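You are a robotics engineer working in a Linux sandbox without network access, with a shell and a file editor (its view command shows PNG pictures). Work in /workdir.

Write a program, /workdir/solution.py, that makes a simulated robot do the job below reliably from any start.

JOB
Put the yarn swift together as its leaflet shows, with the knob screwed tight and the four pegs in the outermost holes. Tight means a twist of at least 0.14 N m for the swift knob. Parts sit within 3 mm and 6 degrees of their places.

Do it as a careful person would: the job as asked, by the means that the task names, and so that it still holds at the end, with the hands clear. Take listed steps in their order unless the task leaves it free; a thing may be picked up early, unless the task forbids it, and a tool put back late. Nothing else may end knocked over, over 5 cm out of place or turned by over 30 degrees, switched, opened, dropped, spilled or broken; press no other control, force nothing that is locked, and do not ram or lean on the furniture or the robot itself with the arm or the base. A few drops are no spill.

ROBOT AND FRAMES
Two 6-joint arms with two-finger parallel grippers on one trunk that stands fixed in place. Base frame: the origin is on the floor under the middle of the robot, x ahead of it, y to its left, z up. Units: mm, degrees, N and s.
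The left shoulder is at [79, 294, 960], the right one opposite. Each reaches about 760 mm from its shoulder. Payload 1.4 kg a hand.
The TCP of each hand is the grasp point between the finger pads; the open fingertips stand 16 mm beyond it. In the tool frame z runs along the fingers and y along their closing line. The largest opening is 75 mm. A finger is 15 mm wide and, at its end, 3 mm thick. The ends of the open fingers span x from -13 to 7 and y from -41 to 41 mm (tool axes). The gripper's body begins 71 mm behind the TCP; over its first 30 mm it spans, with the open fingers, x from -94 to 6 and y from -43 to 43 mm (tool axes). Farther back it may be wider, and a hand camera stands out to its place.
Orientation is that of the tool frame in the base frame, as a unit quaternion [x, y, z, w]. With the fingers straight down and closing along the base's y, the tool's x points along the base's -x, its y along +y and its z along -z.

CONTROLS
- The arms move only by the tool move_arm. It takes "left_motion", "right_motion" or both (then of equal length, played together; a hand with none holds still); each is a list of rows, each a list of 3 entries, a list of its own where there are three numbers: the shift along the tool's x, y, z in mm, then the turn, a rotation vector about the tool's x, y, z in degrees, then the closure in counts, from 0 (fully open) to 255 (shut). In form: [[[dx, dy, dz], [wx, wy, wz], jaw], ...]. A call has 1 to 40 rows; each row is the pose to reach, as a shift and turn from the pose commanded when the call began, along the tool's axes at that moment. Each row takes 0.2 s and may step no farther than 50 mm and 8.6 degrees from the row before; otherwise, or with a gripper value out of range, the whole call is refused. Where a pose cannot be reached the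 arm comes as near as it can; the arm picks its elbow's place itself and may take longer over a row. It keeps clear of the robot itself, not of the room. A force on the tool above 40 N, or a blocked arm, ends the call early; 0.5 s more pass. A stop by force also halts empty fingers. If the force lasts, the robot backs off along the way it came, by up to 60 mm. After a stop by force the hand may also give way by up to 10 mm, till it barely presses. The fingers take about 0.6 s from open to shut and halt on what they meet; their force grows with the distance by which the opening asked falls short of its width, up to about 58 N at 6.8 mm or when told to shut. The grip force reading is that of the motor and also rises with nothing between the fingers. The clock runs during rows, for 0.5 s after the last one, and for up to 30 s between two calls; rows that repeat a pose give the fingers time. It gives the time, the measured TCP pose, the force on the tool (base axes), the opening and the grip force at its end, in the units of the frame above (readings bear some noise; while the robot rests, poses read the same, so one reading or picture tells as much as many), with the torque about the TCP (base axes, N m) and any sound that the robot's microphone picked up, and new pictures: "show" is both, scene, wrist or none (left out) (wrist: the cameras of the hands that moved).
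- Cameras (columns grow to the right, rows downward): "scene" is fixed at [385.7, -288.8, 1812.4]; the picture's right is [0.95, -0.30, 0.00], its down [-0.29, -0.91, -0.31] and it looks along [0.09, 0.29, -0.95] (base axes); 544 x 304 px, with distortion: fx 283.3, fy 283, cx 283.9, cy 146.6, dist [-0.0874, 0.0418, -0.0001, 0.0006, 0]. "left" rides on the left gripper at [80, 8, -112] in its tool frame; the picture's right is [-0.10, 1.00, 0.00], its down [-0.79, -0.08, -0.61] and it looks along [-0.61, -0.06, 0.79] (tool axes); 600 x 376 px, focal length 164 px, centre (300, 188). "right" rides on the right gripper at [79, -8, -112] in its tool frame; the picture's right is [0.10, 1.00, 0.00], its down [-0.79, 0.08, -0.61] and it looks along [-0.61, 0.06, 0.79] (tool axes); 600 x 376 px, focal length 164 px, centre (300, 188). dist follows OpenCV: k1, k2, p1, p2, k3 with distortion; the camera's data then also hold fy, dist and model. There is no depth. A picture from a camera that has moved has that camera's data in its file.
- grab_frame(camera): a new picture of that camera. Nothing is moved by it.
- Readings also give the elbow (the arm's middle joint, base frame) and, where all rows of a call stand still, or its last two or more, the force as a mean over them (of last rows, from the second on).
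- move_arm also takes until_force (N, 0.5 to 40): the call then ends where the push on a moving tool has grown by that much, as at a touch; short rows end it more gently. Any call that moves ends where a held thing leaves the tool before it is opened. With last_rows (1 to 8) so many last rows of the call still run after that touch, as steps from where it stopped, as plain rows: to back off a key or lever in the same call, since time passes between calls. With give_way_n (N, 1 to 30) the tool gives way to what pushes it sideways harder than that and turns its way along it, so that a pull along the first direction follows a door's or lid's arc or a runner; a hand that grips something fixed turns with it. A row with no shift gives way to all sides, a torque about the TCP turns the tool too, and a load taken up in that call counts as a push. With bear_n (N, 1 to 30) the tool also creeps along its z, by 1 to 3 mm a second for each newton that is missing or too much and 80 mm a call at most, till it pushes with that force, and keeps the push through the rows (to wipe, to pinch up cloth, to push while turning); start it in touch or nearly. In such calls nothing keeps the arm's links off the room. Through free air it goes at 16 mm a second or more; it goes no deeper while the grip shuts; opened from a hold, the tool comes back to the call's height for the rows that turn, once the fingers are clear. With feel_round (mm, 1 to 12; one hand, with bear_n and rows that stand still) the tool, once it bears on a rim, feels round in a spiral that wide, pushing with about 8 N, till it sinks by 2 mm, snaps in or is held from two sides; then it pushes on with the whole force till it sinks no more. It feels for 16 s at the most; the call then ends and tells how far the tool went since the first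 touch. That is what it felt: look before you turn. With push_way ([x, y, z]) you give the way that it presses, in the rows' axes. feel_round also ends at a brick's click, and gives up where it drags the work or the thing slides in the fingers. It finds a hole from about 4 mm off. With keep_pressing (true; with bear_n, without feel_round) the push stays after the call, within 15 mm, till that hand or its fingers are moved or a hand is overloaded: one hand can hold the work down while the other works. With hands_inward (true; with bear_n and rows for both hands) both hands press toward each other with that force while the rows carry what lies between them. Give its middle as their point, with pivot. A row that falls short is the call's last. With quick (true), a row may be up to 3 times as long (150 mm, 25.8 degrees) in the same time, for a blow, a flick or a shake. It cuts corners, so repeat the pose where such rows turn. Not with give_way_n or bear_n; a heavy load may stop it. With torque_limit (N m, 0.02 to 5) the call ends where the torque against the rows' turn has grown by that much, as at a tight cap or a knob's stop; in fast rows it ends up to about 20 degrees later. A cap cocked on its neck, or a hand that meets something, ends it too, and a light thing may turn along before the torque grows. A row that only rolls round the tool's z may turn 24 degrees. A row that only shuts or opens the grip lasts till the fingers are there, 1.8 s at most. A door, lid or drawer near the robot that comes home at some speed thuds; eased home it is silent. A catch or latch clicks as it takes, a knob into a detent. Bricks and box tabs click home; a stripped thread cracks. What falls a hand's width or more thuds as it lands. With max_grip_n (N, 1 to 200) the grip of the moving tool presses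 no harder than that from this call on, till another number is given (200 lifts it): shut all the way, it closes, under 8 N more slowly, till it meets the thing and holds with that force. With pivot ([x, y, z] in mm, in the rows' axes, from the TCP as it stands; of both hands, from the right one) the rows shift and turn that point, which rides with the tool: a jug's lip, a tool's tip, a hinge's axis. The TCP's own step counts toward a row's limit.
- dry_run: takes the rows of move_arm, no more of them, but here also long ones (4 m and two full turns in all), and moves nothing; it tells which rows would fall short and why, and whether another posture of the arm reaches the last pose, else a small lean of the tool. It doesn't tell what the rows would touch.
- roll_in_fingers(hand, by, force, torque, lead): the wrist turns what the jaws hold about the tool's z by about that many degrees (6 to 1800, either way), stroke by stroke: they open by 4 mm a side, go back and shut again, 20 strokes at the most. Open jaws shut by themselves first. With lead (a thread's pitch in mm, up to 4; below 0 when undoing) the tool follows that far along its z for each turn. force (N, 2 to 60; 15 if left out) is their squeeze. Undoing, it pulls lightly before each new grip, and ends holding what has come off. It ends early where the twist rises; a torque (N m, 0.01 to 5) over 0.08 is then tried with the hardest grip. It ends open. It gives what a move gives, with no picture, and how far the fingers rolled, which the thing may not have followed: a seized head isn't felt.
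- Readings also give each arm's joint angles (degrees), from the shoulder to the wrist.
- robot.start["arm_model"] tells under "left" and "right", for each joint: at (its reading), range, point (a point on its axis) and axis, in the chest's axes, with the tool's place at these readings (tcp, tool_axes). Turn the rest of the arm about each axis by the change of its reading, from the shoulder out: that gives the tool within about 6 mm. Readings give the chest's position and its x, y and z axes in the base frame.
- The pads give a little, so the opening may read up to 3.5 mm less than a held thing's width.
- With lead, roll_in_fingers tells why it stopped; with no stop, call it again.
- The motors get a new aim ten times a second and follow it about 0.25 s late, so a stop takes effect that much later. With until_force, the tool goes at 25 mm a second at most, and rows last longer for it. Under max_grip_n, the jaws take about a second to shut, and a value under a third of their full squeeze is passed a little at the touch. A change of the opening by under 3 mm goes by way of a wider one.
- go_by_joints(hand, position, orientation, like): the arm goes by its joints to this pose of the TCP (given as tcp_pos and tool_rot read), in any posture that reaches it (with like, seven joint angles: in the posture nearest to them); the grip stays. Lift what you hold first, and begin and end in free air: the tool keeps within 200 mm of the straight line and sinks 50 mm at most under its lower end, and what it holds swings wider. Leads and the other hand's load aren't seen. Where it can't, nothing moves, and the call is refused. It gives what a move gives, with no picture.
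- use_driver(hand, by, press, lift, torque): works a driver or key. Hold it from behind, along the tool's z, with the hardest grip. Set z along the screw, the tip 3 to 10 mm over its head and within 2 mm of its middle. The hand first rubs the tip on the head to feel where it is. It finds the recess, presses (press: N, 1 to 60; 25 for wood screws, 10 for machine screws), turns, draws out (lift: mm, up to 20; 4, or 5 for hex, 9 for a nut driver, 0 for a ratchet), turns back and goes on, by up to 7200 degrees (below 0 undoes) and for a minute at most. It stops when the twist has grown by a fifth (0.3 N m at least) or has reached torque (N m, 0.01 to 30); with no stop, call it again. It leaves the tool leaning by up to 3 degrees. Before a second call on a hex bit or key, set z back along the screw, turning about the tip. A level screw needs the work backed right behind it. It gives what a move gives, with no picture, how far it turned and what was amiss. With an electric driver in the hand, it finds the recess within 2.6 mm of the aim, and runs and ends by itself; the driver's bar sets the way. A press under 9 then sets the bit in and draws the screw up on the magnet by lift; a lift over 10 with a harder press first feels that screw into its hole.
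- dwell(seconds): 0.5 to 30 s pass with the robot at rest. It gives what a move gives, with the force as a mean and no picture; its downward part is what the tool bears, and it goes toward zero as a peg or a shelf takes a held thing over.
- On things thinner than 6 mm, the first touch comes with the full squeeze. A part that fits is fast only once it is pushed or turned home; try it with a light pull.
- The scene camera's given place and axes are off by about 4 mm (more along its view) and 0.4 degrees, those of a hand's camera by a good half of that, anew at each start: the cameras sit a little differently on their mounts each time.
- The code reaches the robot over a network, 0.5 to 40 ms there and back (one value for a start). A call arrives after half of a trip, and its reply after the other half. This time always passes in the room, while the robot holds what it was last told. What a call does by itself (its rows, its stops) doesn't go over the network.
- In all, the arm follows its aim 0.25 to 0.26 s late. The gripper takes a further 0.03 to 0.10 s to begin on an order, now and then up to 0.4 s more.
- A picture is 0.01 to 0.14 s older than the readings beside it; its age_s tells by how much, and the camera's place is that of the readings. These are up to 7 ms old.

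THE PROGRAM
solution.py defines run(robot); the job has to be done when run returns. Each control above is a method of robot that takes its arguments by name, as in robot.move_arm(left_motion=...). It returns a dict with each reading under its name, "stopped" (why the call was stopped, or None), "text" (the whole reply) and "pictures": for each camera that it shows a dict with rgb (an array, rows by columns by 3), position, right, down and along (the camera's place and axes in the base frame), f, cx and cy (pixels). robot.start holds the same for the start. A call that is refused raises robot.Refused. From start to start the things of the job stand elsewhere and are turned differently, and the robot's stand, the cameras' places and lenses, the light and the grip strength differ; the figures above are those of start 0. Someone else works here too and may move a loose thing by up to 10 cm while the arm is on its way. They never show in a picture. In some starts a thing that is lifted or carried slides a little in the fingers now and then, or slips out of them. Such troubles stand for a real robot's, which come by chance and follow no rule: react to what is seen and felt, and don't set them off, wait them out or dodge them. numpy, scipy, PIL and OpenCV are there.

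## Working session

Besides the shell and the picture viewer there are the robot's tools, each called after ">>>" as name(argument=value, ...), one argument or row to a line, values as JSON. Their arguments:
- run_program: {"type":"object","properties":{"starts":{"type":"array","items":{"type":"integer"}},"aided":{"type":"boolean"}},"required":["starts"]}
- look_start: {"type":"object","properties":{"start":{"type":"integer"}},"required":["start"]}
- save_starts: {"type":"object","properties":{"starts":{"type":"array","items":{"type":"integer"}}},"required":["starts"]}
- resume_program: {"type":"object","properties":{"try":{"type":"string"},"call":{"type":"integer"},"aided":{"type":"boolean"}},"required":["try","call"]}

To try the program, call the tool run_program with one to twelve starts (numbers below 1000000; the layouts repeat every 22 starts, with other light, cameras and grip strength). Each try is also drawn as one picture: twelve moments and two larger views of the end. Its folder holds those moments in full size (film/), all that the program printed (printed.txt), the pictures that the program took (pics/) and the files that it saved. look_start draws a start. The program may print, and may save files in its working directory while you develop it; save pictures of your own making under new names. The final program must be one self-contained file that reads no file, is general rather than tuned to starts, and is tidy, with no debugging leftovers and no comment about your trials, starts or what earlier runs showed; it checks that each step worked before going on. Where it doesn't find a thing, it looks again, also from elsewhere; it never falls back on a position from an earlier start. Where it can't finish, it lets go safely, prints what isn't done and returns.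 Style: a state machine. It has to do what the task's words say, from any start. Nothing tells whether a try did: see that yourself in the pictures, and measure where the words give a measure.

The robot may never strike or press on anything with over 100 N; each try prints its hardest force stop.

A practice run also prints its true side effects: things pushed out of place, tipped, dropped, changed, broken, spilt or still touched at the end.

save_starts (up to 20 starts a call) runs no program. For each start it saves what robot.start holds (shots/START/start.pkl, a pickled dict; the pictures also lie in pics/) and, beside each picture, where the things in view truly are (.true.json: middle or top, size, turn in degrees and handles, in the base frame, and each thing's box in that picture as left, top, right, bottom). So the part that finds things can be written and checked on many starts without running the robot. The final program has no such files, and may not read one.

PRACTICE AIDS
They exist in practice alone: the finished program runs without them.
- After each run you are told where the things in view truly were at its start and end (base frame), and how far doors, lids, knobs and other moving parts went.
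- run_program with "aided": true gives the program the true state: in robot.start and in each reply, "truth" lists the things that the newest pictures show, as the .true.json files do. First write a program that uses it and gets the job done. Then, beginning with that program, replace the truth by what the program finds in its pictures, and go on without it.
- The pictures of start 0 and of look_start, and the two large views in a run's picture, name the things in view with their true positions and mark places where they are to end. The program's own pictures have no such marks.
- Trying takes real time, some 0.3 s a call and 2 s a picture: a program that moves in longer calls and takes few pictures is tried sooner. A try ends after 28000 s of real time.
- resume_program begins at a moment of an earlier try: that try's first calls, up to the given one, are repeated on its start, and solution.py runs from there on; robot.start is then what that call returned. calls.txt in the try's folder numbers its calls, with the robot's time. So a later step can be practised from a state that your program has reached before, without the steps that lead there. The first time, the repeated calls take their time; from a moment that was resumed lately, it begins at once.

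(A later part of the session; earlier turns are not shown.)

```bash
cd /workdir; cat src/40_hand.py
```

```text
# ----------------------------------------------------------------------------------------- arms

class Kinematics:
    """The arm as its readings describe it."""

    JOINTS = [0, 1, 3, 4, 5, 6]

    def __init__(self, start, side):
        model, chest = start['arm_model'][side], frame(start['chest axes'], start['chest position'])
        self.at, self.limits, points, axes = (np.array(model[key], float)[self.JOINTS]
                                              for key in ('at', 'range', 'point', 'axis'))
        self.points, self.axes = apply(chest, points), unit(axes @ chest[:3, :3].T)
        self.tool = chest @ frame(model['tool_axes'], model['tcp'])
        self.outward = np.cross(self.axes[1], Z)
        self.wrist = self.points[4] + self.axes[4] * ((self.points[5] - self.points[4]) @ self.axes[4])
        upper, fore = self.flat(np.diff(self.points[1:4], axis=0))
        self.length, self.straight = abs(upper) + abs(fore), self.at[2] + np.angle(fore / upper, True)

    def flat(self, v):
        """Vectors in the plane of the arm, as complex numbers."""
        return v @ self.outward + 1j * v[..., 2]

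    def links(self, q):
        R = rot(self.axes * (q - self.at)[..., None])
        turns = pose(R, self.points - (R @ self.points[..., None])[..., 0])
        return np.stack(list(itertools.accumulate(np.moveaxis(turns, -3, 0), np.matmul)), -3)

    def forward(self, q):
        return self.links(q)[..., -1, :, :] @ self.tool

    def screws(self, q):
        """The joints' axes and the motion of the TCP for a radian of each."""
        links = self.links(q)
        axes = (links[..., :3, :3] @ self.axes[..., None])[..., 0]
        points = (links[..., :3, :3] @ self.points[..., None])[..., 0] + links[..., :3, 3]
        return axes, np.cross(axes, (links[..., -1:, :, :] @ self.tool)[..., :3, 3] - points)

    def inverse(self, T):
        """Joint angles with the elbow up, and the mm of reach left."""
        def angle(a, b, axis):
            return np.degrees(np.arctan2(np.cross(a, b) @ axis, b @ a))

        p, flat = self.points, self.flat
        wrist = apply(T @ inv(self.tool), self.wrist) - p[0]
        turn = wrap(bearing(wrist) - bearing(self.outward))
        back = spin(-Z, turn)
        wrist, R = (back @ wrist[..., None])[..., 0] + p[0], back @ T[..., :3, :3]
        pitch = np.angle(flat(R[..., 2]) / flat(self.tool[:3, 2]))
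        target = flat(wrist - p[1]) - flat(self.wrist - p[3]) * np.exp(1j * pitch)
        upper, fore = flat(p[2] - p[1]), flat(p[3] - p[2])
        a, b, c = abs(upper), abs(fore), abs(target)
        rise = np.angle(target) + np.arccos(np.clip((a * a + c * c - b * b) / (2 * a * c), -1, 1))
        shoulder = np.angle(upper) - rise
        elbow = np.angle(fore) - np.angle(target - a * np.exp(1j * rise)) - shoulder
        R = spin(self.axes[1], np.degrees(pitch)) @ R
        sway = angle(self.tool[:3, 2], R[..., 2], self.axes[4])
        roll = angle(self.tool[:3, 0], (spin(-self.axes[4], sway) @ R)[..., 0], self.axes[5])
        q = self.at + np.stack([turn * self.axes[0, 2], *np.degrees([shoulder, elbow, -pitch - shoulder - elbow]),
                                sway, roll], -1)
        q[..., 5] = wrap(q[..., 5])
        return q, a + b - c


class Calibration:
    """A Kalman filter for the difference between where the tool is read and where it is.

    Each joint has an offset, a scale error, play and a sag under load. The joints' errors also hold
    a shift of the tool that about cancels what the offsets do to its place. The arm's foot and the
    tool are each a little off, and a last term takes up what holds only near the present posture.
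    """

    JOINTS, SHIFT, FOOT, TOOL, LOCAL = slice(27), slice(24, 27), slice(27, 33), slice(33, 39), slice(39, 45)
    SIGMA = np.r_[np.c_[(.5, 1.2, 1.2, 3.5, 3, 3), [.4] * 6, (.2, .1, .1, .1, .1, .1), [.4] * 6].ravel(),
                  4, 4, 4, 6, 6, 4, .6, 1.2, .7, 1, 1, 1, .3, .3, .3, .8, .8, .8, .15, .15, .15]
    MIDDLE = np.array([0, 30, 75, 70, 90, 0])

    def __init__(self, kinematics):
        self.kinematics = kinematics
        spread = np.diag(self.SIGMA)
        spread[self.SHIFT, :24:4] = -np.radians(kinematics.screws(self.MIDDLE)[1].T) * self.SIGMA[:24:4]
        self.x, self.cov = np.zeros(len(self.SIGMA)), spread @ spread.T

    def terms(self, q, lag):
        """The error of each joint for a unit of each unknown."""
        axes, motions = self.kinematics.screws(q)
        own = np.stack(np.broadcast_arrays(1., (q - self.MIDDLE) / 57, np.tanh(lag / .2), -motions[..., 2] / 300), -1)
        shifts = np.degrees(inv(np.concatenate([motions, axes], -1))[..., :3, :].swapaxes(-1, -2))
        return np.concatenate([(np.eye(6)[:, :, None] * own[..., None, :, :]).reshape(q.shape + (24,)), shifts], -1)

    def offsets(self, q, lag):
        return self.terms(q, lag) @ self.x[self.JOINTS]

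    def ends(self):
        origin = shift(self.kinematics.points[0])
        return origin @ twist(self.x[self.FOOT]) @ inv(origin), twist(self.x[self.TOOL] + self.x[self.LOCAL])

    def forward(self, true_q):
        foot, tool = self.ends()
        return foot @ self.kinematics.forward(true_q) @ tool

    def reading(self, true_q, lag=0., rounds=4):
        """What the joints read at these true angles, and the mm of reach that the shift uses up there."""
        straight = self.kinematics.straight
        q = np.maximum(true_q - self.x[:24:4], (-360, -360, 45, -360, 20, -360))
        for _ in range(rounds):
            terms = self.terms(q, lag)
            shifted = terms[..., self.SHIFT] @ self.x[self.SHIFT]
            plain, bend = true_q - terms[..., :24] @ self.x[:24], q[..., 2] - straight
            strength, wanted = shifted[..., 2] * bend, plain[..., 2] - straight
            bend = np.maximum((wanted + np.sqrt(np.maximum(wanted ** 2 - 4 * strength, 0))) / 2, 5)
            extra = strength / bend - shifted[..., 2]
            q = plain - shifted - np.multiply.outer(extra, (0, -.5, 1, -.5, 0, 0))
        return q, np.maximum(strength, 0) * np.radians(1) ** 2 * self.kinematics.length / 2

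    def inverse(self, T):
        """True joint angles for world poses, and the room left: mm of reach or degrees to a limit."""
        foot, tool = self.ends()
        q, reach = self.kinematics.inverse(inv(foot) @ T @ inv(tool))
        read, used = self.reading(q, rounds=2)
        low, high = self.kinematics.limits.T
        return q, np.minimum(reach - used, 2 * np.minimum(np.minimum(q, read) - low, high - np.maximum(q, read)).min(-1))

    def rates(self, q, lag):
        """The tool's motion, in its own axes, for each unknown."""
        true_q = q + self.offsets(q, lag)
        T = self.kinematics.forward(true_q)
        axes, motions = self.kinematics.screws(true_q)
        axes, motions = np.vstack([axes, np.zeros((3, 3)), np.eye(3)]), np.radians(motions)
        motions = np.vstack([motions, np.eye(3), np.radians(np.cross(np.eye(3), T[:3, 3] - self.kinematics.points[0]))])
        screws = np.c_[motions @ T[:3, :3], axes @ T[:3, :3]].T
        return np.c_[screws[:, :6] @ self.terms(q, lag), screws[:, 6:], np.eye(6), np.eye(6)]

    def moved(self, degrees):
        fade = np.ones(len(self.x))
        fade[self.LOCAL] = np.exp(-degrees / 25 - .02)
        self.x *= fade
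        self.cov = self.cov * np.outer(fade, fade) + np.diag((1 - fade ** 2 + 2e-5) * self.SIGMA ** 2)

    def learn(self, q, lag, T, cov):
        """Take over a tool pose T, known to within cov, that a fit has made of this filter's own guess."""
        for _ in range(3):
            rates = self.rates(q, lag)
            guess = rates @ self.cov @ rates.T
            gain = self.cov @ rates.T @ inv(guess)
            self.x += gain @ untwist(inv(self.forward(q + self.offsets(q, lag))) @ T)
        self.cov = self.cov - gain @ (guess - cov) @ gain.T


OPEN = 74.9
FINGERTIP = np.array([7., 0., 16.4])
MOUNTS = dict(left=(79.56, 7.84, -111.79, -28.44, -31.37, 91.79), right=(79.49, -7.8, -111.35, -30.58, -27.72, 81.09))
FINGER_OUTLINE = np.array([[11., 20.57, -61.85], [7.42, 23.96, -54.83], [6.63, 7.24, -12.75], [6.93, 1.6, 16.42],
                           [-1.26, -.07, 15.44], [-14.67, -.02, 3.84], [-50.98, 2.07, -39.08]])
FINGER_SECTIONS = [(16, -2, 3), (8, -11, 3.5), (0, -18, 5), (-13, -29, 7.5), (-27, -41, 13), (-40, -52, 18), (-55, -75, 24)]
FINGER = np.vstack([grid(np.linspace(far, 7, 3), (0, thick), (z,)) for z, far, thick in FINGER_SECTIONS])


def on_both_fingers(points, width):
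    return [(points + Y * width / 2) * (1, side, 1) for side in (-1, 1)]


def gripper_balls(width):
    """Centres and radii of balls that stand for the fingers, the body, the wrist and the camera."""
    body = grid(np.linspace(-88, 2, 6), np.linspace(-1, 1, 7) * (37 + width / 4), (-68, -92))
    rest = [(-44, 0, -120, 34), (-44, 0, -166, 38), (82, 0, -114, 24), (50, 0, -122, 10), (25, 0, -128, 10)]
    fingers = np.vstack(on_both_fingers(FINGER, width))
    return np.vstack([np.c_[fingers, np.zeros(len(fingers))], np.c_[body, np.full(len(body), 8)], rest])


class FingerView(View):
    """A picture in which the outline of the open fingers is looked for, in the tool's frame."""

    def edges(self, things, of=None):
        parts = [(points, tangents * side) for side, outline in zip((-1, 1), on_both_fingers(FINGER_OUTLINE, OPEN))
                 for points, tangents in map(Shape.segment, outline, outline[1:])]
        points, tangents = (np.vstack(column) for column in zip(*parts))
        uv, normal, _ = self.facing(points, tangents)
        return dict(point=points, uv=uv, normal=normal, owner=np.zeros(len(uv), int), weight=np.ones(len(uv)),
                    expect=np.tile(X * .6, (len(uv), 1)))


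class Hand:
    """One arm with its gripper and camera, moved in the world frame."""

    FRICTION = np.array([[-.2, -1., -.45, -.35, -.38, -.33], [.25, .62, .35, .33, .48, .33]])
    STIFFNESS = np.array([1400, 1400, 1400, 350, 250, 250])

    def __init__(self, robot, side):
        self.robot, self.side = robot, side
        self.kinematics = Kinematics(robot.start, side)
        self.calibration = Calibration(self.kinematics)
        self.node = Node(np.eye(4))
        self.mount = Node(twist(MOUNTS[side]), None, (2.2, 2.2, 2.2, .25, .25, .25))
        self.command = self.q = self.joints_of(robot.start)
        self.jaw, self.load, self.adrift, self.strain = 0, None, False, np.zeros(6)
        self.read(robot.start)

    @property
    def T(self):
        return self.node.T

    @property
    def lag(self):
        return self.command - self.q

    @property
    def true_q(self):
        return self.q + self.calibration.offsets(self.q, self.lag)

    def joints_of(self, reply):
        R = Rotation.from_quat(reply[self.side + '_tool_rot']).as_matrix()
        return self.kinematics.inverse(pose(R, reply[self.side + '_tcp_pos']))[0]

    def read(self, reply):
        last, self.q = self.q, self.joints_of(reply)
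        self.width = reply[self.side + '_width']
        self.force, self.torque = (np.array(reply[self.side + key]) for key in ('_wrist_force', '_torque'))
        self.predict(norm(self.q - last))

    def predict(self, degrees_moved):
        self.calibration.moved(degrees_moved)
        self.node.T = self.calibration.forward(self.true_q)
        rates = self.calibration.rates(self.q, self.lag)
        self.node.cov = rates @ self.calibration.cov @ rates.T

    def picture(self):
        self.predict(0.)
        return self.robot.grab_frame(camera=self.side)['pictures'][self.side]

    def measure_mount(self, pictures):
        """Find where the camera sits, from the open fingers in its pictures."""
        views, fingers = [FingerView(picture, self.mount) for picture in pictures], [Node(np.eye(4))]
        align(views[-1], fingers, self.mount)
        fit = Fit(views, fingers, (3, 2))
        if fit.match(*fingers) < .4:
            return False
        fit.keep()
        return True

    def view(self, picture):
        view = View(picture, Node(self.mount.T, self.node))
        for part in (FINGER[:24], FINGER[18:]):
            for finger in on_both_fingers(part, self.width):
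                view.hide(apply(self.T, finger))
        slides = max(52, self.width / 2 + 25)
        for block in (((-60, 11), (-slides, slides), (-58, -66)), ((-60, 0), (-47, 47), (-66, -105)),
                      ((-60, -12), (-33, 33), (-95, -170))):
            view.hide(apply(self.T, grid(*block)))
        return view

    def learn(self):
        self.calibration.learn(self.q, self.lag, self.node.T, self.node.cov)

    def send(self, commands, jaws, **options):
        """Play joint commands, one a row; raises Trouble if the robot stops on the way."""
        rows, last_jaw, way = [], self.jaw, np.vstack([self.command, commands])
        tools, errors = self.kinematics.forward(way), self.calibration.offsets(way, 0.)
        for last, command, jaw, step, change in zip(way, commands, jaws, untwist(inv(tools[:-1]) @ tools[1:]),
                                                    np.diff(errors, axis=0)):
            n = int(max(norm(step[:3]) / 44, norm(step[3:]) / 7.8, abs(change).max() / .9)) + 1
            rows += [(last + (command - last) * k / n, jaw if k == n else last_jaw) for k in range(1, n + 1)]
            last_jaw = jaw
        for first in range(0, len(rows), 40):
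            part, jaws = zip(*rows[first:first + 40])
            steps = untwist(inv(self.kinematics.forward(self.command)) @ self.kinematics.forward(np.array(part)))
            motion = [[step[:3].tolist(), step[3:].tolist(), int(jaw)] for step, jaw in zip(steps, jaws)]
            reply = self.robot.move_arm(**{self.side + '_motion': motion}, **options)
            self.command, self.jaw = part[-1], jaws[-1]
            if reply['stopped']:
                self.command, self.adrift = self.joints_of(reply), True
            self.read(reply)
            if reply['stopped']:
                raise Trouble(f"the {self.side} arm stopped: {reply['stopped']}")

    def lead(self, path):
        """Commands for a path of true joint angles, each ahead by what friction will hold the joint back."""
        weight = WEIGHTS.get(self.load.kind, 0) if self.load else 0
        sags = weight * self.kinematics.screws(path)[1][..., 2] / self.STIFFNESS
        held_back, lags = np.clip(self.lag - self.strain - sags[0], *self.FRICTION * 1.8), []
        for step, sag in zip(np.diff(np.vstack([self.true_q, path]), axis=0), sags):
            change = np.where(step > 0, self.FRICTION[1], self.FRICTION[0]) - held_back
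            held_back = held_back + change * np.minimum(abs(step) / np.where(change * step > 0, .3, 1.), 1)
            lags.append(sag + held_back)
        return self.calibration.reading(path, np.array(lags))[0] + lags

    def follow(self, path, jaw=None, push=(0, 0, 0), at=None, **options):
        """Go along a path of true joint angles, with the soft joints strained so as to push with a force (N)."""
        axes, motions = self.kinematics.screws(path)
        moment = np.zeros(3) if at is None else np.cross(at - self.T[:3, 3], push)
        strain = (motions @ push + axes @ moment) / self.STIFFNESS
        commands, jaws = self.lead(path) + strain, np.broadcast_to(self.jaw if jaw is None else jaw, len(path))
        self.strain = strain[-1]
        self.send([*commands, commands[-1]], [*jaws, jaws[-1]], **options)

    def trace(self, tools, wait=0, **options):
        """Go through poses, one a row, after some rows in which only the fingers move."""
        path = self.calibration.inverse(tools)[0]
        self.follow(np.vstack([np.tile(self.true_q, (wait, 1)), path]), **options)

    def line(self, goal, speed=12., **options):
        """Go straight to a pose, by at most `speed` mm a row."""
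        step = untwist(inv(self.T) @ goal)
        shares = eased(max(norm(step[:3]), 4 * norm(step[3:])), speed)
        path, room = self.calibration.inverse(between(self.T, goal, shares))
        if room[-1] < 1 or room.min() < min(room[0], 1) - 1:
            raise Trouble(f'the {self.side} arm cannot reach that far')
        self.follow(path, **options)

    def grip(self, width, force=200., rows=4):
        self.send([self.command] * rows, [jaw_for(width)] * rows, max_grip_n=force)

    def anchor(self):
        """After a stop the commanded pose is unknown: name it anew. Only in free air."""
        T = self.kinematics.forward(self.q)
        reply = self.robot.go_by_joints(hand=self.side, position=T[:3, 3].tolist(),
                                        orientation=Rotation.from_matrix(T[:3, :3]).as_quat().tolist())
        self.command, self.adrift = self.q, False
        self.read(reply)


def jaw_for(width):
    return round(float(np.interp(width, (0, 16, 31.2, 46, OPEN), (255, 200, 150, 100, 0))))
```

```bash
cd /workdir; cat src/50_bench.py
```

```text
# ------------------------------------------------------------------------- the bench and its map

ON_PLANE = np.array([1., 1., 0., 0., 0., .4])
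FREE = np.array([1., 1., 1., 1., 1., 1.])
Z_TURN = np.array([0., 0., 0., 0., 0., 1.])
FINGER_ROOM = 16.


def grasps(kind):
    """Tool poses in a part's frame that pinch it, and how awkward each is."""
    shape, headings = SHAPES[kind], np.arange(0, 360, 15)
    if shape.boxes:
        offsets = np.array([20, 34, 46, 62, 80, 100])[:4 if shape.length < 300 else None]
        rolls = (0,) if shape.length < 300 else np.arange(-21, 22, 3)
        offset, heading, pitch, roll = grid(np.r_[-offsets, offsets], (0, 180), np.arange(-10, 41, 10), rolls).T
        cost = (abs(offset) / 45) ** 2 + (roll / 6) ** 2
    else:
        pitches = np.arange(10, 66, 5) if kind == 'peg' else np.arange(-24, 49, 6)
        offset, heading, pitch, roll = grid((0,), headings, pitches, (0,)).T
        cost = np.zeros(len(offset))
    R = spin(X, roll) @ aim(heading, pitch)
    place = np.outer(offset, X) - R @ (.5, 0, 2 if kind == 'peg' else 9)
    if kind == 'peg':
        place[:, 2] += 88
    else:
        tips = np.vstack(on_both_fingers(FINGER[:6], shape.width + FINGER_ROOM))
        place[:, 2] = 2. - (R @ tips.T)[:, 2].min(1)
    return pose(R, place), cost + ((pitch - (35 if kind == 'peg' else 22)) / 18) ** 2


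class Plan:
    """Which hand takes a part, how, and to which seat."""

    def __init__(self, hand, part, grasp, seat, cost):
        self.hand, self.part, self.grasp, self.seat, self.cost = hand, part, grasp, seat, cost


class Bench:
    """Both hands and what is known of the things before them."""

    def __init__(self, robot):
        self.robot = robot
        self.hands = [Hand(robot, side) for side in ('left', 'right')]
        self.things, self.picture = {}, None

    def match(self, hand, view, *sought):
        """Fit the hand and the things to a picture; `sought` ones may be far off."""
        things = list(self.things.values())
        if np.trace(hand.node.cov[3:, 3:]) > .6:
            align(view, things, hand.node)
        for thing in sought:
            align(view, things, thing)
        return Fit([view], things)

    def look(self, hand, part=None, doubt=None):
        """Take a picture and correct everything by it. A part that doesn't match is sought within the doubt."""
        self.picture = hand.picture()
        for thing in self.things.values():
            if thing is hand.load:
                thing.T, thing.cov = hand.hold, np.zeros((6, 6))
                thing.doubt((.25, .25, 1.5, 0, 0, 0), shift(hand.T[:3, 3]))
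                thing.doubt((0, 0, 0, .7, 2, .5), hand.T)
            elif thing.kind == 'lower' and thing.parent:
                thing.doubt(Z_TURN)
            elif thing.kind != 'board' and thing.parent is None:
                thing.doubt(ON_PLANE * .15)
        view = hand.view(self.picture)
        fit = self.match(hand, view)
        if part and fit.match(part) < .75:
            part.doubt(doubt, hand.T if part is hand.load else None)
            wider = self.match(hand, view, part)
            if wider.match(part) > fit.match(part) + .12:
                fit = wider
                if part is hand.load:
                    hand.hold = fit.corrected(part)
        if fit.match(*(thing for thing in fit.things if thing is not hand.load)) < .4:
            return None
        fit.keep()
        hand.learn()
        return fit

    def gaps(self, points, spare=()):
        """How far points are from the table and, less a margin, from the things on it."""
        gaps = points[..., 2] - TABLE_TOP
        for thing in self.things.values():
            if thing not in spare and not any(hand.load is thing for hand in self.hands):
                margin = 0 if thing.kind == 'board' else 2.5
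                gaps = np.minimum(gaps, thing.shape.distance(apply(inv(thing.world()), points)) - margin)
        return gaps

    def clearance(self, tools, width, spare=(), load=None):
        """How far the gripper, with a load in it, stays from everything else at these poses."""
        balls = gripper_balls(width)
        if load:
            hull = apply(load.T, load.shape.hull())
            balls = np.vstack([balls, np.c_[hull, np.zeros(len(hull))]])
        return (self.gaps(apply(tools, balls[:, :3]), spare) - balls[:, 3]).min(-1)

    def plan(self, part, seats, lift, extra=0., hands=None):
        """The easiest way to take a part to one of the seats, coming from `lift` mm above it."""
        def strain(hand, tools, height):
            room = np.minimum(hand.calibration.inverse(tools)[1], hand.calibration.inverse(above(tools, height))[1] + 1)
            return np.where(room > 4, 14 / np.maximum(room, 4), np.inf)

        holds, awkward = grasps(part.kind)
        opening, best = part.shape.width + FINGER_ROOM, None
        for hand in hands or self.hands:
            picks = part.world() @ holds
            cost = awkward + strain(hand, picks, 22)
            usable = np.flatnonzero(cost < np.inf)
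            usable = usable[np.argsort(cost[usable])][:400]
            if len(usable):
                gap = self.clearance(picks[usable], opening, [part])
                usable = usable[gap > 1][:120]
            if len(usable) == 0:
                continue
            total = cost[usable, None] + extra + strain(hand, seats @ holds[usable, None], lift)
            for flat in np.argsort(total, None)[:300]:
                i, k = np.unravel_index(flat, total.shape)
                if total[i, k] >= (best.cost if best else np.inf):
                    break
                if self.clearance(above(seats[k] @ holds[usable[i]], 3), part.shape.width + 12, [part]) > 1:
                    best = Plan(hand, part, holds[usable[i]], k, total[i, k])
        return best

    @staticmethod
    def within_reach(hand, tools):
        """The poses, drawn toward the arm's foot as far as it takes to reach them."""
        for _ in range(5):
            inward = unit((hand.kinematics.points[0] - tools[..., :3, 3]) * (1, 1, 0))
            tools = shift(inward * np.clip(4 - hand.calibration.inverse(tools)[1], 0, 40)[..., None]) @ tools
        return tools

    def climb(self, hand, start, height):
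        """True joint angles on the way up from a pose."""
        return hand.calibration.inverse(self.within_reach(hand, above(start, height * np.r_[0, eased(height, 25)])))[0]

    def rise(self, hand, height):
        hand.follow(self.climb(hand, hand.T, height)[1:])

    def travel(self, hand, goal, width=None):
        """Go to a pose through free air, over the things in the way."""
        if hand.adrift:
            hand.anchor()
        top, best = max(hand.T[2, 3], goal[2, 3]), None
        for level in (0, top, top + 25, top + 50, top + 80, top + 120, top + 160):
            up, down = (self.climb(hand, T, max(level - T[2, 3], 0)) for T in (hand.T, goal))
            ends = hand.calibration.forward(np.array([up[-1], down[-1]]))
            length = max(norm(ends[1, :3, 3] - ends[0, :3, 3]), 5 * abs(down[-1] - up[-1]).max())
            probes = up[-1] + np.outer(np.linspace(0, 1, int(length / 12) + 2), down[-1] - up[-1])
            gap = self.clearance(hand.calibration.forward(probes), max(hand.width, width or 0), load=hand.load).min()
            if best is None or gap > best[0]:
                across = up[-1] + np.outer(eased(length, 36), down[-1] - up[-1])
                best = gap, np.vstack([up[1:] if level > hand.T[2, 3] else up[:0], across,
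                                       down[-2::-1] if level > goal[2, 3] else down[:0]])
            if gap > 15:
                break
        if best[0] < 3:
            raise Trouble(f'there is no free way for the {hand.side} hand')
        hand.follow(best[1], None if width is None else jaw_for(width))
```

```bash
cd /workdir; cat src/70_skills.py
```

```text
# --------------------------------------------------------------------------------------- skills

SLIDE = np.array([3., .3, 3., 1., 4., 1.])


class Lost(Trouble):
    """A part is not where it was thought to be."""

    def __init__(self, part):
        super().__init__(f'the {part.kind} is not where it was')
        self.part = part


class Worker(Bench):
    """What the hands can do with the parts."""

    def park(self, hand):
        side = 1 if hand.side == 'left' else -1
        rest = pose(aim(0, 12), (290, side * 430, 960))
        if norm(hand.T[:3, 3] - rest[:3, 3]) > 40:
            self.travel(hand, rest)

    def make_room(self, hand):
        for other in self.hands:
            if other is not hand:
                self.park(other)

    def sight(self, hand, part, doubt=SLIDE):
        """Look at a part that should be in view."""
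        fit = self.look(hand, part, doubt)
        if fit is None or fit.match(part) < .45:
            raise Lost(part)

    def pick(self, plan):
        hand, part = plan.hand, plan.part
        first, clear = part.world(), part.shape.height - plan.grasp[2, 3] + 24

        def grasp(height=0.):
            return self.within_reach(hand, above(part.world() @ plan.grasp, height))

        self.make_room(hand)
        self.travel(hand, grasp(clear + 22), part.shape.width + FINGER_ROOM)
        for height in (clear, 0, 0, 0):
            self.sight(hand, part, ON_PLANE * 5)
            if norm(part.world()[:3, 3] - first[:3, 3]) > 6:
                raise Trouble(f'the {part.kind} lies elsewhere')
            miss = hand.T[:3, 3] - grasp()[:3, 3]
            if norm(miss[:2]) < 2 and -2 < miss[2] < 1.2:
                break
            hand.line(grasp(height), 8)
        hand.grip(0, rows=6)
        if not -4 < hand.width - part.shape.width < 6:
            hand.grip(part.shape.width + FINGER_ROOM)
            self.rise(hand, clear)
            raise Lost(part)
        part.doubt(ON_PLANE * 1.5)
        self.sight(hand, part, FREE * 2)
        part.put(part.world(), hand.node, 0)
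        rolled = np.degrees(np.arcsin(plan.grasp[2, 1]))
        hand.load, hand.hold = part, about(apply(part.T, Z * 9), spin(part.T[:3, 0], rolled / 2 * np.sign(plan.grasp[1, 1]))) @ part.T
        self.rise(hand, 25)

    def let_go(self, hand, parent=None):
        part = hand.load
        hand.grip(part.shape.width + 12)
        part.put(part.world(), parent, FREE * 1.5)
        hand.load = None
        self.rise(hand, part.shape.height + 34 - (hand.T[2, 3] - part.world()[2, 3]) + 10)

    def miss(self, hand, seat):
        """Where the held part is, seen from its seat."""
        return untwist(inv(seat()) @ hand.load.world())

    def hover(self, hand, seat, height, offset=1.3, turn=3.):
        """Bring the held part to just above a height over its seat, to within an offset and a turn."""
        part = hand.load
        for margin in (9, 5, 4, 4, 4):
            self.sight(hand, part)
            miss = self.miss(hand, seat)
            if norm(miss[:2]) < offset and abs(miss[5]) < turn and miss[2] < height + 11:
                break
            hand.line(above(seat(), height + margin) @ inv(part.T), 4)

    def feel_in(self, hand, seat, mouth):
        """Set the held part on the mouth of its fit and rub it round in a spiral till it sinks in."""
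        shares = np.arange(1, 15) / 14
        hand.line(above(seat(), mouth - 7) @ inv(hand.load.T), 3)
        for radii in ((1, 3), (3, 4.5), (4.5, 6)):
            if self.miss(hand, seat)[2] < mouth - 4:
                break
            round_trip = shift(spin(Z, shares * 360)[:, :, 0] * np.interp(shares, (0, 1), radii)[:, None])
            tools = round_trip @ above(seat(), mouth - 3) @ inv(hand.load.T)
            hand.trace(tools, push=-6 * Z, at=seat()[:3, 3])
        return self.miss(hand, seat)[2] < mouth - 4

    def lower_onto(self, hand, seat, mouth):
        """Bring the held part down on its seat; it meets bolt or hole `mouth` mm above that."""
        part = hand.load
        self.travel(hand, self.within_reach(hand, above(seat(), mouth + 22) @ inv(part.T)))
        for _ in range(3):
            self.hover(hand, seat, mouth)
            if self.feel_in(hand, seat, mouth):
                break
            self.rise(hand, 10)
        else:
            raise Trouble(f'the {part.kind} does not go in')
        if part.kind in ('foot', 'upper'):
            hand.line(above(seat(), 16) @ inv(part.T), 5)
            self.hover(hand, seat, 9, 4, .6)
        hand.line(above(seat(), -3) @ inv(part.T), 4)
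        self.sight(hand, part)

    def pull(self, part):
        """Hook the shut fingers behind a bar that lies too far off, and draw it nearer."""
        T, best = part.world(), None
        inward = T[:3, 1] * -np.sign(T[0, 1])
        hull = apply(T, part.shape.hull() * (1, 1, .5) + Z * 9)
        way = next((d for d in range(10, 85, 5) if self.gaps(hull + inward * (d + 5), [part]).min() < 5), 85)
        if way < 20:
            raise Trouble(f'there is no room to draw the {part.kind} nearer')
        offset, heading, pitch, roll = grid(range(-60, 61, 20), range(-30, 31, 15), range(30, 56, 5), (-90, 0, 90)).T
        R = aim(bearing(-inward) + heading, pitch) @ spin(Z, roll)
        behind = part.shape.width / 2 + 5 + 15 * np.tan(np.radians(pitch + 8))
        starts = pose(R, T[:3, 3] + np.outer(offset, T[:3, 0]) - np.outer(behind, inward) + Z * 3.5 - R @ (2, 0, 16))
        for hand in self.hands:
            room = np.minimum(hand.calibration.inverse(starts)[1], hand.calibration.inverse(above(starts, 22))[1])
            cost = np.where(room > 4, 14 / np.maximum(room, 4) + (offset / 25) ** 2 + pitch / 12, np.inf)
            for i in np.argsort(cost):
                if cost[i] >= (best[0] if best else np.inf):
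                    break
                path = shift(np.outer(np.linspace(0, way + 8, 6), inward)) @ starts[i]
                if self.clearance(above(path, 3), 0, [part]).min() > 2 and self.clearance(starts[i], 0) > -2.5:
                    best = cost[i], hand, starts[i]
        if best is None:
            raise Trouble(f'the {part.kind} is out of reach')
        _, hand, start = best
        self.make_room(hand)
        self.travel(hand, self.within_reach(hand, above(start, 40)), 0)
        for height in (20, 0, 0, 0):
            self.sight(hand, part, ON_PLANE * 5)
            if norm(part.world()[:3, 3] - T[:3, 3]) > 6:
                raise Trouble(f'the {part.kind} lies elsewhere')
            if hand.T[2, 3] < start[2, 3] + 1.5:
                break
            hand.line(above(start, height), 8)
        for gone in np.linspace(0, way + 4, 4)[1:]:
            hand.line(shift(inward * gone - Z * 2) @ start, 6, push=inward * 2 - Z * 3)
            part.put(shift(inward * ((hand.T[:3, 3] - start[:3, 3]) @ inward - 5)) @ T, None, (4, 8, 0, 0, 0, 3))
            self.look(hand, part, ON_PLANE * 5)
        hand.line(shift(inward * (way - 6) + Z * 25) @ start)
        self.sight(hand, part, (6, 20, 0, 0, 0, 5))

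    def turn_arms(self, angle):
        """Straddle a spoke with the fingers and lead it round the bolt."""
        lower, best = self.things['lower'], None
        turning = [thing for thing in self.things.values() if lower in thing.lineage()]
        spokes = [0, 180] + [90, 270] * (self.things['upper'] in turning)
        spoke, radius, heading, pitch = grid(spokes, (80, 110, 140), (0, 180), range(-10, 41, 10)).T
        R = aim(heading, pitch)
        holds = pose(spin(Z, spoke)) @ pose(R, np.outer(radius, X) + Z * 6 - R @ (2, 0, 16))
        for share in (1, 2, 3, 4):
            arc = lower.world() @ pose(spin(Z, np.linspace(0, angle / share, 7)))[:, None] @ holds
            for hand in self.hands:
                room = np.minimum(hand.calibration.inverse(arc)[1].min(0),
                                  hand.calibration.inverse(above(arc[[0, -1]], 25))[1].min(0))
                cost = np.where(room > 6, 40 / np.maximum(room, 6) + abs(pitch - 15) / 30 - radius / 100, np.inf)
                for i in np.argsort(cost):
                    if cost[i] >= (best[0] if best else np.inf):
                        break
                    if self.clearance(arc[0, i], 46) > 1 and self.clearance(arc[:, i], 46, turning).min() > 4:
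                        best = cost[i], hand, holds[i]
            if best:
                break
        else:
            raise Trouble('no hand can turn the arms')
        _, hand, hold = best
        self.make_room(hand)
        self.travel(hand, self.within_reach(hand, above(lower.world() @ hold, 40)), 46)
        for height in (18, 0):
            self.sight(hand, lower, Z_TURN * 4)
            hand.line(above(lower.world() @ hold, height), 8)
        hand.grip(33)
        arc = lower.world() @ pose(spin(Z, angle / share * eased(abs(angle / share), 5)))
        hand.trace(arc @ hold)
        lower.T = lower.T @ pose(spin(Z, angle / share))
        lower.doubt(Z_TURN * 2)
        self.things['base'].doubt(ON_PLANE * 2)
        hand.grip(42)
        self.rise(hand, 35)
        self.sight(hand, lower, Z_TURN * 8)

    def on_bolt(self, height, yaw=0.):
        return shift(self.things['base'].world()[:3, 3] + Z * height) @ pose(spin(Z, yaw))

    def stroke(self, hand, hold):
        """The first and last yaw of the widest clockwise turn of the knob that a hand can follow."""
        yaws = bearing(self.on_bolt(0)[:3, 3] - hand.kinematics.points[0]) - bearing(-hold[:3, 0]) + np.arange(-90, 91, 4)
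        tools = self.on_bolt(72, yaws) @ hold
        room = np.minimum(hand.calibration.inverse(tools)[1], hand.calibration.inverse(above(tools, 20))[1] + 4)
        blocked = np.flatnonzero(np.r_[1, (room < 10) | (self.clearance(tools, 44, [self.things['knob']]) < 1), 1])
        i = np.argmax(np.diff(blocked))
        return yaws[max(blocked[i + 1] - 2, 0)], yaws[blocked[i]]
```

```bash
cd /workdir; for f in head log x3 x1 x8 x12 rp p_s340 ov t13; do echo "#### $f"; cat dev/$f.py; done
```

```text
#### head
# ---- development harness (never part of the final file)
import pickle, json, os, io, sys, time
np.set_printoptions(linewidth=220, suppress=True, precision=2)
_G = globals()
class _P(pickle.Pickler):
    def persistent_id(self, o):
        if isinstance(o, type) and _G.get(o.__name__) is o and o.__module__ == _G['Node'].__module__: return ('cls', o.__name__)
        if isinstance(o, Rec): return ('robot',)
    def reducer_override(self, o):
        t = type(o)
        if _G.get(t.__name__) is t and t.__module__ == _G['Node'].__module__ and not isinstance(o, (Rec, BaseException)):
            return object.__new__, (t,), o.__dict__
        return NotImplemented
class _U(pickle.Unpickler):
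    def persistent_load(self, p):
        return _G[p[1]] if p[0] == 'cls' else self.robot
def save_state(obj, name):
    with open(name, 'wb') as f: _P(f).dump(obj)
def load_state(name, robot):
    u = _U(open(name, 'rb')); u.robot = robot; return u.load()
def _pack(r):
    r = dict(r)
    r['pictures'] = {k: dict(p, rgb=cv2.imencode('.png', p['rgb'])[1]) for k, p in (r.get('pictures') or {}).items()}
    return r
def _unpack(r):
    r = dict(r)
    r['pictures'] = {k: dict(p, rgb=cv2.imdecode(p['rgb'], 1)) for k, p in r['pictures'].items()}
    return r
class Rec:
    "records all replies; counts calls"
    def __init__(self, robot, n=0):
        self.r, self.start, self.Refused, self.n, self.last = robot, robot.start, robot.Refused, n, robot.start
        self.f = open('replies.pkl', 'wb'); pickle.dump((n, 'start', {}, _pack(robot.start)), self.f); self.truth = {}; self.spent = {}
    def __getattr__(self, name):
        def call(**kw):
            t0 = time.time(); r = getattr(self.r, name)(**kw); self.n += 1; self.last = r; self.spent[name] = self.spent.get(name, 0) + time.time() - t0
            pickle.dump((self.n, name, kw, _pack(r)), self.f); self.f.flush()
            for t in r.get('truth') or []: self.truth[t['name']] = t
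            if r.get('stopped'): print('  STOP', self.n, r['text'][:300])
            return r
        return call
def read_replies(path):
    out = []
    with open(path, 'rb') as f:
        try:
            while True: out.append(pickle.load(f))
        except EOFError: return out
class Replay(Rec):
    class Refused(Exception): pass
    def __init__(self, path, n=0):
        self.log = {x[0]: x for x in read_replies(path)}; self.n = max(n, min(self.log)); self.start = self.last = _unpack(self.log[self.n][3]); self.truth = {}
    def __getattr__(self, name):
        def call(**kw):
            self.n += 1
            if self.n not in self.log or self.log[self.n][1] != name: raise SystemExit(f'replay ends at {self.n} {name}')
            self.last = _unpack(self.log[self.n][3])
            for t in self.last.get('truth') or []: self.truth[t['name']] = t
            return self.last
        return call
def overlay(view, things, z=2):
    im = view.rgb.copy(); im[view.hidden > 0] *= .8
    im = cv2.resize(im.astype(np.uint8)[:, :, ::-1], None, fx=z, fy=z, interpolation=cv2.INTER_CUBIC)
    e = view.edges(things)
    if len(e['uv']):
        off, sc = view.measure(e, 2); good = ((abs(off) < 1) & (sc > .25)).any(1)
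        for p, g in zip(e['uv'], good):
            cv2.circle(im, tuple(np.round(((p + .5) * z - .5) * 16).astype(int)), 9, (0, 255, 0) if g else (0, 0, 255), -1, cv2.LINE_AA, 4)
    return im
OVERLAY = [None]
def draw_fit(f):
    if OVERLAY[0] is not None:
        os.makedirs(OVERLAY[0][1], exist_ok=True)
        cv2.imwrite(f'{OVERLAY[0][1]}/{OVERLAY[0][0].n:04d}.jpg', overlay(f.views[-1], f.things)[::-1, ::-1], [1, 92])
_keep = Fit.keep
def _keep2(self):
    _keep(self)
    if not isinstance(self.views[0], FingerView): draw_fit(self)
Fit.keep = _keep2
def true_things(s):
    T = {}
    for ss in (s % 22, s % 22 + 22):
        for c in ('scene', 'left', 'right'):
            p = f'/workdir/shots/{ss}/pics/000_{c}.true.json'
            if os.path.exists(p):
                for t in json.load(open(p))['things']: T.setdefault((t['name'], round(t['centre'][0]) if t['name'] == 'swift arm' else 0), t)
    return T
def things_from_truth(s):
    T = true_things(s)
    lo = min((t for t in T.values() if t['name'] == 'swift arm'), key=lambda t: t['centre'][0])
    c = np.array(lo['centre']) + [-65, -30, -9]; th = {}
    B = th['board'] = Node(pose(spin(Z, -90), c), None, 0, 'board')
    th['rack'] = Node(shift((-255, -50, 0)), B, 0, 'rack')
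    th['base'] = Node(pose(spin(Z, -45), c + [-50, 0, 0]), None, ON_PLANE, 'base')
    th['lower'] = Node(pose(spin(Z, -90), c + [65, 30, 0]), None, ON_PLANE, 'lower')
    th['upper'] = Node(pose(spin(Z, -90), c + [126, -30, 0]), None, ON_PLANE, 'upper')
    for i in range(4): th[f'peg{i}'] = Node(shift((-180 - 50 * i, -50, 4)), B, (.3, .3, 0, 1, 1, 0), 'peg')
    for t in T.values():
        n = t['name'].split()[-1]
        if n in ('foot', 'spacer', 'washer', 'knob'):
            th[n] = Node(pose(spin(Z, t['yaw']), (*t['centre'][:2], t['centre'][2] - SHAPES[n].height / 2)), None, ON_PLANE if not t['tilt'] else (2, 2, 2, 15, 15, 1), n)
    return th
def start_number():
    return int(os.getcwd().split('start')[-1])
def tw(T): return untwist(T).round(2)
#### log
def _wrap_look():
    old = Bench.look
    def look(self, hand, part=None, *a, **kw):
        f = old(self, hand, part, *a, **kw); fr = sys._getframe(1); part = part or hand.load
        if fr.f_code.co_name == 'sight': fr = fr.f_back
        o = f"{self.robot.n:4d} {hand.side[0]} {fr.f_code.co_name:10s} " + ('FAIL' if f is None else f'{f.match(*f.things):.2f}') + f" tcp{hand.T[:3,3].round(1)} F{hand.force} w{hand.width}"
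        if part is not None and f is not None and part in f.things:
            W = part.world(); c = apply(W, Z * part.shape.height / 2)
            o += f" {part.kind} {f.match(part):.2f}/{f.shown(part):.0f} {c.round(1)} y{bearing(W[:3,0]):.1f} t{lean(W):.1f}"
            ts = [t for t in self.robot.last.get('truth') or [] if t['name'].split()[-1] in (part.kind, 'arm' if part.kind in ('lower', 'upper') else '')]
            if ts:
                t = min(ts, key=lambda t: norm(t['centre'] - c)); o += f" TRUE d{(c - t['centre']).round(1)} y{t['yaw']:.0f} t{t['tilt']}"
        if 'seat' in fr.f_locals and hand.load and callable(fr.f_locals['seat']): o += f" miss{self.miss(hand, fr.f_locals['seat']).round(1)}"
        print(o); return f
    Bench.look = look
_wrap_look()
def desc(p):
    if p is None: return 'NONE'
    G=p.grasp; return f"{p.part.kind} {p.hand.side[0]} c{p.cost:4.1f} off{G[0,3]:4.0f} pitch{np.degrees(np.arcsin(-G[2,0])):3.0f} roll{np.degrees(np.arcsin(G[2,1])):3.0f} seat{p.seat:2d}"
def resume(robot, path):
    n = int(path.split('_')[-1].split('.')[0]); robot = Rec(robot, n); OVERLAY[0] = (robot, 'ov')
    b = load_state(path, robot)
    for h in b.hands:
        if len(h.calibration.x) == 42:
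            o = h.calibration.x; h.kinematics = Kinematics(pickle.load(open('/workdir/shots/0/start.pkl', 'rb')), h.side); C = h.calibration = Calibration(h.kinematics); C.cov *= .1
            C.x[:24:4], C.x[C.SHIFT], C.x[C.FOOT] = dict(left=([-0.22, 0.58, 0.57, 0.99, -2.52, 1.66], [6.25, 6.3, 2.71], [.66, -1.06, -1.38, 0.09, -0.9, 0.27]), right=([-0.02, 0.01, -0.28, -5.2, 0.48, 2.51], [-19.6, -0.75, 1.53], [-3.6, .8, -0.78, -0.13, -0.49, -0.1]))[h.side]
            h.predict(0)
    return robot, b
Hand.strain = np.zeros(6)

_feel = Worker.feel_in
def feel_in(self, hand, seat, mouth):
    n = self.robot.n; r = _feel(self, hand, seat, mouth); print(f'{self.robot.n:4d}   feel_in', r, 'circles', self.robot.n - n - 1, self.miss(hand, seat)[:3].round(1), hand.force); return r
Worker.feel_in = feel_in
#### x3
def fit_part(b, name, parent, z, ys, mouth, keep=False):
    th = b.things; base = th[parent]; part = th[name]
    seats = pose(spin(Z, np.array(ys, float)), Z * z)
    for k in range(3):
        p = b.plan(part, base.world() @ seats, mouth + 8); print(desc(p))
        try:
            b.pick(p); break
        except Trouble as e: print('trouble', e)
    b.lower_onto(p.hand, lambda: base.world() @ seats[p.seat], mouth)
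    if not keep:
        b.let_go(p.hand, base); b.sight(p.hand, part, FREE * 3); print('seated', tw(inv(seats[p.seat]) @ part.T))
        part.T = seats[p.seat]; part.cov = np.diag([.1, .1, .1, 0, 0, 0])
    save(b)
    return p.hand
def save(b):
    save_state(b, f'state_{b.robot.n}.pkl'); print('SAVED', b.robot.n, b.robot.spent)
#### x1
def grasp_of(offset, heading, pitch, low=2.5, roll=0.):
    R = aim(heading, pitch, roll)
    at = R @ (.5, 0, 9)
    z = low - min((R @ FINGERTIP)[2], (R @ (-2, 0, 16))[2])
    return pose(R, (offset - at[0], -at[1], z))
def rep(b, h, tag, goal=None, *sought):
    f = b.look(h, *sought)
    print(f'{b.robot.n:4d} {tag:10s}', 'FAIL' if f is None else f'{f.match(*f.things):.2f}', '' if goal is None else f'err {tw(inv(upright(goal()))@upright(goal())@ shift((0,0,0)) )[:0]} {(h.T[:3,3]-goal()[:3,3])} {np.array(Rotation.from_matrix(h.T[:3,:3]@goal()[:3,:3].T).as_rotvec(degrees=True))}', 'F', h.force, f'w {h.width}', '' if not h.load or f is None else f'held {f.match(h.load):.2f}/{f.shown(h.load):.0f} {h.load.world()[:3,3]} lean {lean(h.load.world()):.1f}')
    return f
def run(robot):
    robot = Rec(robot); OVERLAY[0] = (robot, 'ov')
    b = Bench(robot); L, R = b.hands; b.things = th = things_from_truth(start_number())
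    cy = th['board'].T[1, 3]
    for h, sg in ((L, 1), (R, -1)):
        pics = [robot.start['pictures'][h.side]]
        T = pose(aim(-sg * 30, 10), (400, cy * .5 + sg * 300, 980))
        q = h.calibration.inverse(T)[0]; h.follow(h.true_q + np.outer(eased(5 * abs(q - h.true_q).max(), 30), q - h.true_q))
        pics.append(h.picture()); print(h.side, h.measure_mount(pics), tw(inv(twist(MOUNTS[h.side])) @ h.mount.T))
        rep(b, h, 'survey', lambda: T)
        T = pose(aim(-sg * 55, 25), (440, cy * .5 + sg * 200, 940))
        b.travel(h, T); rep(b, h, 'survey', lambda: T)
        T = pose(aim(0, 15), (330, sg * 400, 960))
        b.travel(h, T); rep(b, h, 'park', lambda: T)
    foot, base = th['foot'], th['base']
    G = grasp_of(-42, 0, 20); goal = lambda z=0: above(foot.world() @ G, z)
    b.travel(R, goal(50), 60); rep(b, R, 'over', lambda: goal(50), foot)
    R.line(goal(24)); rep(b, R, 'near', lambda: goal(24))
    R.line(goal(), 6); rep(b, R, 'down', goal)
    R.grip(0, rows=6); foot.doubt(ON_PLANE * 3); rep(b, R, 'shut', goal, foot); print(foot.world()[:3, 3], robot.truth.get('cross foot'))
    foot.put(foot.world(), R.node, (.5, .3, .5, .5, 1, .3)); R.load = foot; G0 = foot.T.copy()
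    R.line(above(R.T, 30)); rep(b, R, 'lifted'); print(tw(inv(G0) @ foot.T), robot.truth.get('cross foot'))
    goal = lambda z: above(base.world() @ pose(spin(Z, 90)), z) @ inv(foot.T)
    b.travel(R, goal(BOLT_TIP - 10 + 30)); rep(b, R, 'hover', lambda: goal(102)); print(tw(inv(G0) @ foot.T), robot.truth.get('cross foot'))
    save_state(b, f'state_{robot.n}.pkl')
    for z in (88, 81, 76, 68, 58, 40, 20, 12, 4, -3):
        R.line(goal(z), 4); base.doubt(ON_PLANE * .5); foot.doubt(FREE * .2); rep(b, R, f'z{z}', lambda: goal(z)); print('      ', tw(inv(base.world() @ pose(spin(Z, 90))) @ foot.world()), base.T[:3, 3], robot.truth.get('cross foot', {}).get('centre'))
    R.grip(55); foot.put(foot.world(), None, FREE); R.load = None
    R.line(above(R.T, 40)); rep(b, R, 'left', None, foot); print(tw(inv(base.world() @ pose(spin(Z, 90))) @ foot.world()))
    save_state(b, f'state_{robot.n}.pkl')
#### x8
def run(robot):
    robot, b = resume(robot, '/workdir/runs/018_start0/state_266.pkl')
    th = b.things; L, R = b.hands; part = th['knob']; base = th['base']; hand = R; mouth = 10
    def tr(tag):
        T = {t['name']: t for t in robot.last['truth']}
        print(f'{robot.n:4d} {tag}', robot.last['t'], *[f"{k.split()[-1]}{T[k]['centre']}y{T[k]['yaw']}t{T[k]['tilt']}" for k in ('swift knob', 'swift base', 'swift arm') if k in T], 'F', hand.force, hand.torque, 'lag', hand.lag - hand.strain, [l for l in robot.last['text'].split('\n') if not l.startswith(('left', 'right', 'chest', 't:'))])
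    b.look(hand); b.look(hand)
    G = inv(hand.hold); yaws = np.arange(-180, 180, 2.)
    axis = lambda z: shift(base.world()[:3, 3] + Z * z)
    def span(G, z):
        mid = bearing(base.world()[:3, 3] - hand.kinematics.points[0]) - bearing(-G[:3, 0]); ys = mid + np.arange(-48, 49, 4.)
        room = hand.calibration.inverse(axis(z) @ pose(spin(Z, ys)) @ G)[1]; return ys[room > 10][[-1, 0]]
    hi, lo = span(G, 92); print('span', hi, lo)
    seat = lambda: axis(72) @ pose(spin(Z, hi))
    b.travel(hand, b.within_reach(hand, above(seat(), mouth + 22) @ inv(part.T)))
    b.hover(hand, seat, mouth)
    hand.line(above(seat(), mouth - 5) @ inv(part.T), 3); tr('down'); b.sight(hand, part); save(b)
    shares = np.arange(1, 15) / 14
    for radii in ((1, 3), (3, 1)):
        tools = shift(spin(Z, shares * 360)[:, :, 0] * np.interp(shares, (0, 1), radii)[:, None]) @ above(seat(), mouth - 3) @ inv(part.T)
        hand.follow(hand.calibration.inverse(tools)[0], push=-6 * Z); tr('circle')
    b.sight(hand, part); y0 = bearing(base.world()[:3, 0])
    for stroke in range(12):
        z = part.world()[2, 3] - base.world()[2, 3]
        for a, c in ((hi, (hi + lo) / 2), ((hi + lo) / 2, lo)) if stroke < 2 else ((hi, lo),):
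            hand.follow(hand.calibration.inverse(axis(z - 1) @ pose(spin(Z, a + (c - a) * eased(a - c, 10))) @ G)[0], push=-4 * Z); tr('turn')
        if stroke == 0: b.sight(hand, part); save(b)
        hand.follow(hand.true_q[None], jaw=jaw_for(44), push=(0, 0, 0)); hand.grip(44, rows=1)
        if hand.load: hand.load = None
        part.put(axis(part.world()[2, 3] - base.world()[2, 3]), base, (.5, .5, 1, 1, 1, 0))
        hand.follow(hand.calibration.inverse(axis(z) @ pose(spin(Z, lo + (hi - lo) * eased(hi - lo, 11))) @ G)[0]); tr('back')
        base.doubt(ON_PLANE * (2, 2, 1, 1, 1, 10)); th['lower'].doubt(Z_TURN * 5); b.look(hand, base, ON_PLANE * (3, 3, 1, 1, 1, 40)); print('     knob z', part.T[2, 3], 'lower', bearing(th['lower'].world()[:3, 0]))
        if abs(bearing(base.world()[:3, 0]) - y0) > 8: break
        hand.grip(0, rows=4)
    b.rise(hand, 50); save(b)
#### x12
def run(robot):
    robot, b = resume(robot, '/workdir/runs/024_start0/state_286.pkl')
    th = b.things; L, R = b.hands; part = th['knob']; base = th['base']; hand = R
    def tr(tag):
        T = {t['name']: t for t in robot.last['truth']}
        print(f'{robot.n:4d} {tag}', robot.last['t'], *[f"{k.split()[-1]}{T[k]['centre']}y{T[k]['yaw']}t{T[k]['tilt']}" for k in ('swift knob', 'swift base', 'swift arm') if k in T], 'F', hand.force, hand.torque, 'lag', (hand.lag - hand.strain)[3:], 'w', hand.width, robot.last[hand.side + '_grip_force'], [l for l in robot.last['text'].split('\n') if not l.startswith(('left', 'right', 'chest', 't:'))])
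        return T['swift knob']['yaw']
    z0 = hand.T[2, 3]; hand.line(above(hand.T, 10), 4); tr('pull'); print('rose', hand.T[2, 3] - z0)
    hand.line(above(hand.T, z0 - hand.T[2, 3]), 4)
    b.let_go(hand, base); b.sight(hand, part, FREE * 3)
    holds = grasps('knob')[0][:13]
    opts = [(hi - lo, i, k, hi, lo) for k, h in enumerate(b.hands) for i, G in enumerate(holds) for hi, lo in [b.stroke(h, G)]]
    print([(int(o[0]), o[1] * 6 - 24, o[2]) for o in opts])
    span, i, k, hi, lo = max(opts); hand, G = b.hands[k], above(holds[i], 2)
    b.make_room(hand); z = 79.
    b.travel(hand, b.within_reach(hand, b.on_bolt(z + 35, hi) @ G), 46); b.sight(hand, part)
    hand.line(b.on_bolt(z, hi) @ G, 6); F = 12; last = None; saved = False
    for n in range(45):
        b.look(hand, part, FREE * 2)
        if z < 73.2 and not saved: save(b); saved = True
        hand.trace(b.on_bolt(z, hi - span * eased(span, 12)) @ G, 5, jaw=255, push=-3 * Z, max_grip_n=F); y = tr(f'turn F{F}')
        z = max(72, z - span / 360)
        if hand.torque[2] > .17: break
        hand.trace(b.on_bolt(z, lo + span * eased(span, 16)) @ G, 3, jaw=jaw_for(46)); print('      back', hand.torque)
    hand.trace(b.on_bolt(z, lo + span * eased(span, 16)) @ G, 3, jaw=jaw_for(46)); tr('back'); b.look(hand, part, FREE * 2); save(b)
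    for F in (12, 18, 26, 40, 58):
        hand.trace(b.on_bolt(z, hi - 30 * eased(30, 8)) @ G, 5, jaw=255, push=-3 * Z, max_grip_n=F); tr(f'turn F{F}')
        hand.trace(b.on_bolt(z, hi - 30 + 30 * eased(30, 12)) @ G, 3, jaw=jaw_for(46)); tr('back')
    b.rise(hand, 40)
#### rp
"usage: rp.py RUN [extra.py]  : replays solution.py on the recorded replies"
import sys, glob, os
d=glob.glob(f'/workdir/runs/{sys.argv[1]}*')[0]
os.makedirs('/tmp/rp/x_start'+d.split('start')[-1],exist_ok=True); os.chdir('/tmp/rp/x_start'+d.split('start')[-1])
_src=d+'/solution.py' if os.environ.get('OLD') else '/workdir/solution.py'
exec(compile(open(_src).read(),_src,'exec'))
_R=Replay(d+'/replies.pkl'); _R.spent={}
def _init(self,robot,n=0): pass
Rec.__new__=lambda cls,*a: _R if cls is Rec else object.__new__(cls)
Replay.__init__=_init
for f in sys.argv[2:]: exec(open('/workdir/'+f).read())
run(_R)
#### p_s340
_l = Bench.look
def look(self, *a, **k):
    f = _l(self, *a, **k)
    if self.robot.n == 340: save_state(self, '/workdir/runs/025_start0/state_340.pkl'); raise SystemExit
    return f
Bench.look = look
#### ov
import sys,cv2,glob
sys.path.insert(0,'/workdir/dev')
from show import tile
d=sys.argv[1]; ns=eval(sys.argv[2]); cols=int(sys.argv[3]) if len(sys.argv)>3 else 2
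box=eval(sys.argv[4]) if len(sys.argv)>4 else (200,180,1000,752); z=float(sys.argv[5]) if len(sys.argv)>5 else 1
d=glob.glob(f'/workdir/runs/{d}*/ov')[0] if not d.startswith('/') else d
ims=[]
for n in ns:
    im=cv2.imread(f'{d}/{n:04d}.jpg')
    if im is None: print('no',n); continue
    im=cv2.resize(im[box[1]:box[3],box[0]:box[2]],None,fx=z,fy=z,interpolation=cv2.INTER_AREA if z<1 else cv2.INTER_CUBIC); cv2.putText(im,str(n),(5,22),0,.7,(0,0,255),2); ims.append(im)
cv2.imwrite('/workdir/v/s.png',tile(ims,cols))
#### t13
exec(open('/workdir/solution.py').read())
class R0: pass
def desc(p):
    if p is None: return 'NONE'
    G=p.grasp; return f"{p.hand.side[0]} c{p.cost:4.1f} off{G[0,3]:4.0f} p{np.degrees(np.arcsin(-G[2,0])):3.0f} r{np.degrees(np.arcsin(G[2,1])):3.0f}"
def skew(b,b4):
    for h in b.hands:
        C=h.calibration; C.x[12]=b4; C.x[C.SHIFT]=-np.radians(C.x[:24:4])@h.kinematics.screws(C.MIDDLE)[1]
yaws=np.arange(0,360,15.)
if __name__=='__main__':
  for b4 in eval(sys.argv[1]):
    print('b4',b4)
    for s in eval(sys.argv[2]):
        r=R0(); r.start=pickle.load(open(f'shots/{s}/start.pkl','rb'))
        b=Bench(r); skew(b,b4); th=b.things=things_from_truth(s); base=th['base']; o=f'{s:2d} {base.T[:2,3]} '; t=time.time()
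        for name,z,ys,lift in (('foot',0,np.array([90,270.]),88),('spacer',20,yaws,70),('lower',42,np.array([150,330.]),48),('upper',42,np.array([60,240.]),48),('washer',60,yaws,28),('knob',72,yaws,16)):
            if name not in th: continue
            if name=='upper': th[name].T=shift((-62,0,0))@th[name].T
            seats=base.world()@pose(spin(Z,ys),Z*z)
            p=b.plan(th[name],seats,lift)
            if name in('lower','upper') or p is None or p.cost>3: o+=f'| {name} {desc(p)} '
            th[name].put(seats[p.seat if p else 0],base,0)
        print(o,f'{time.time()-t:.1f}s')
```

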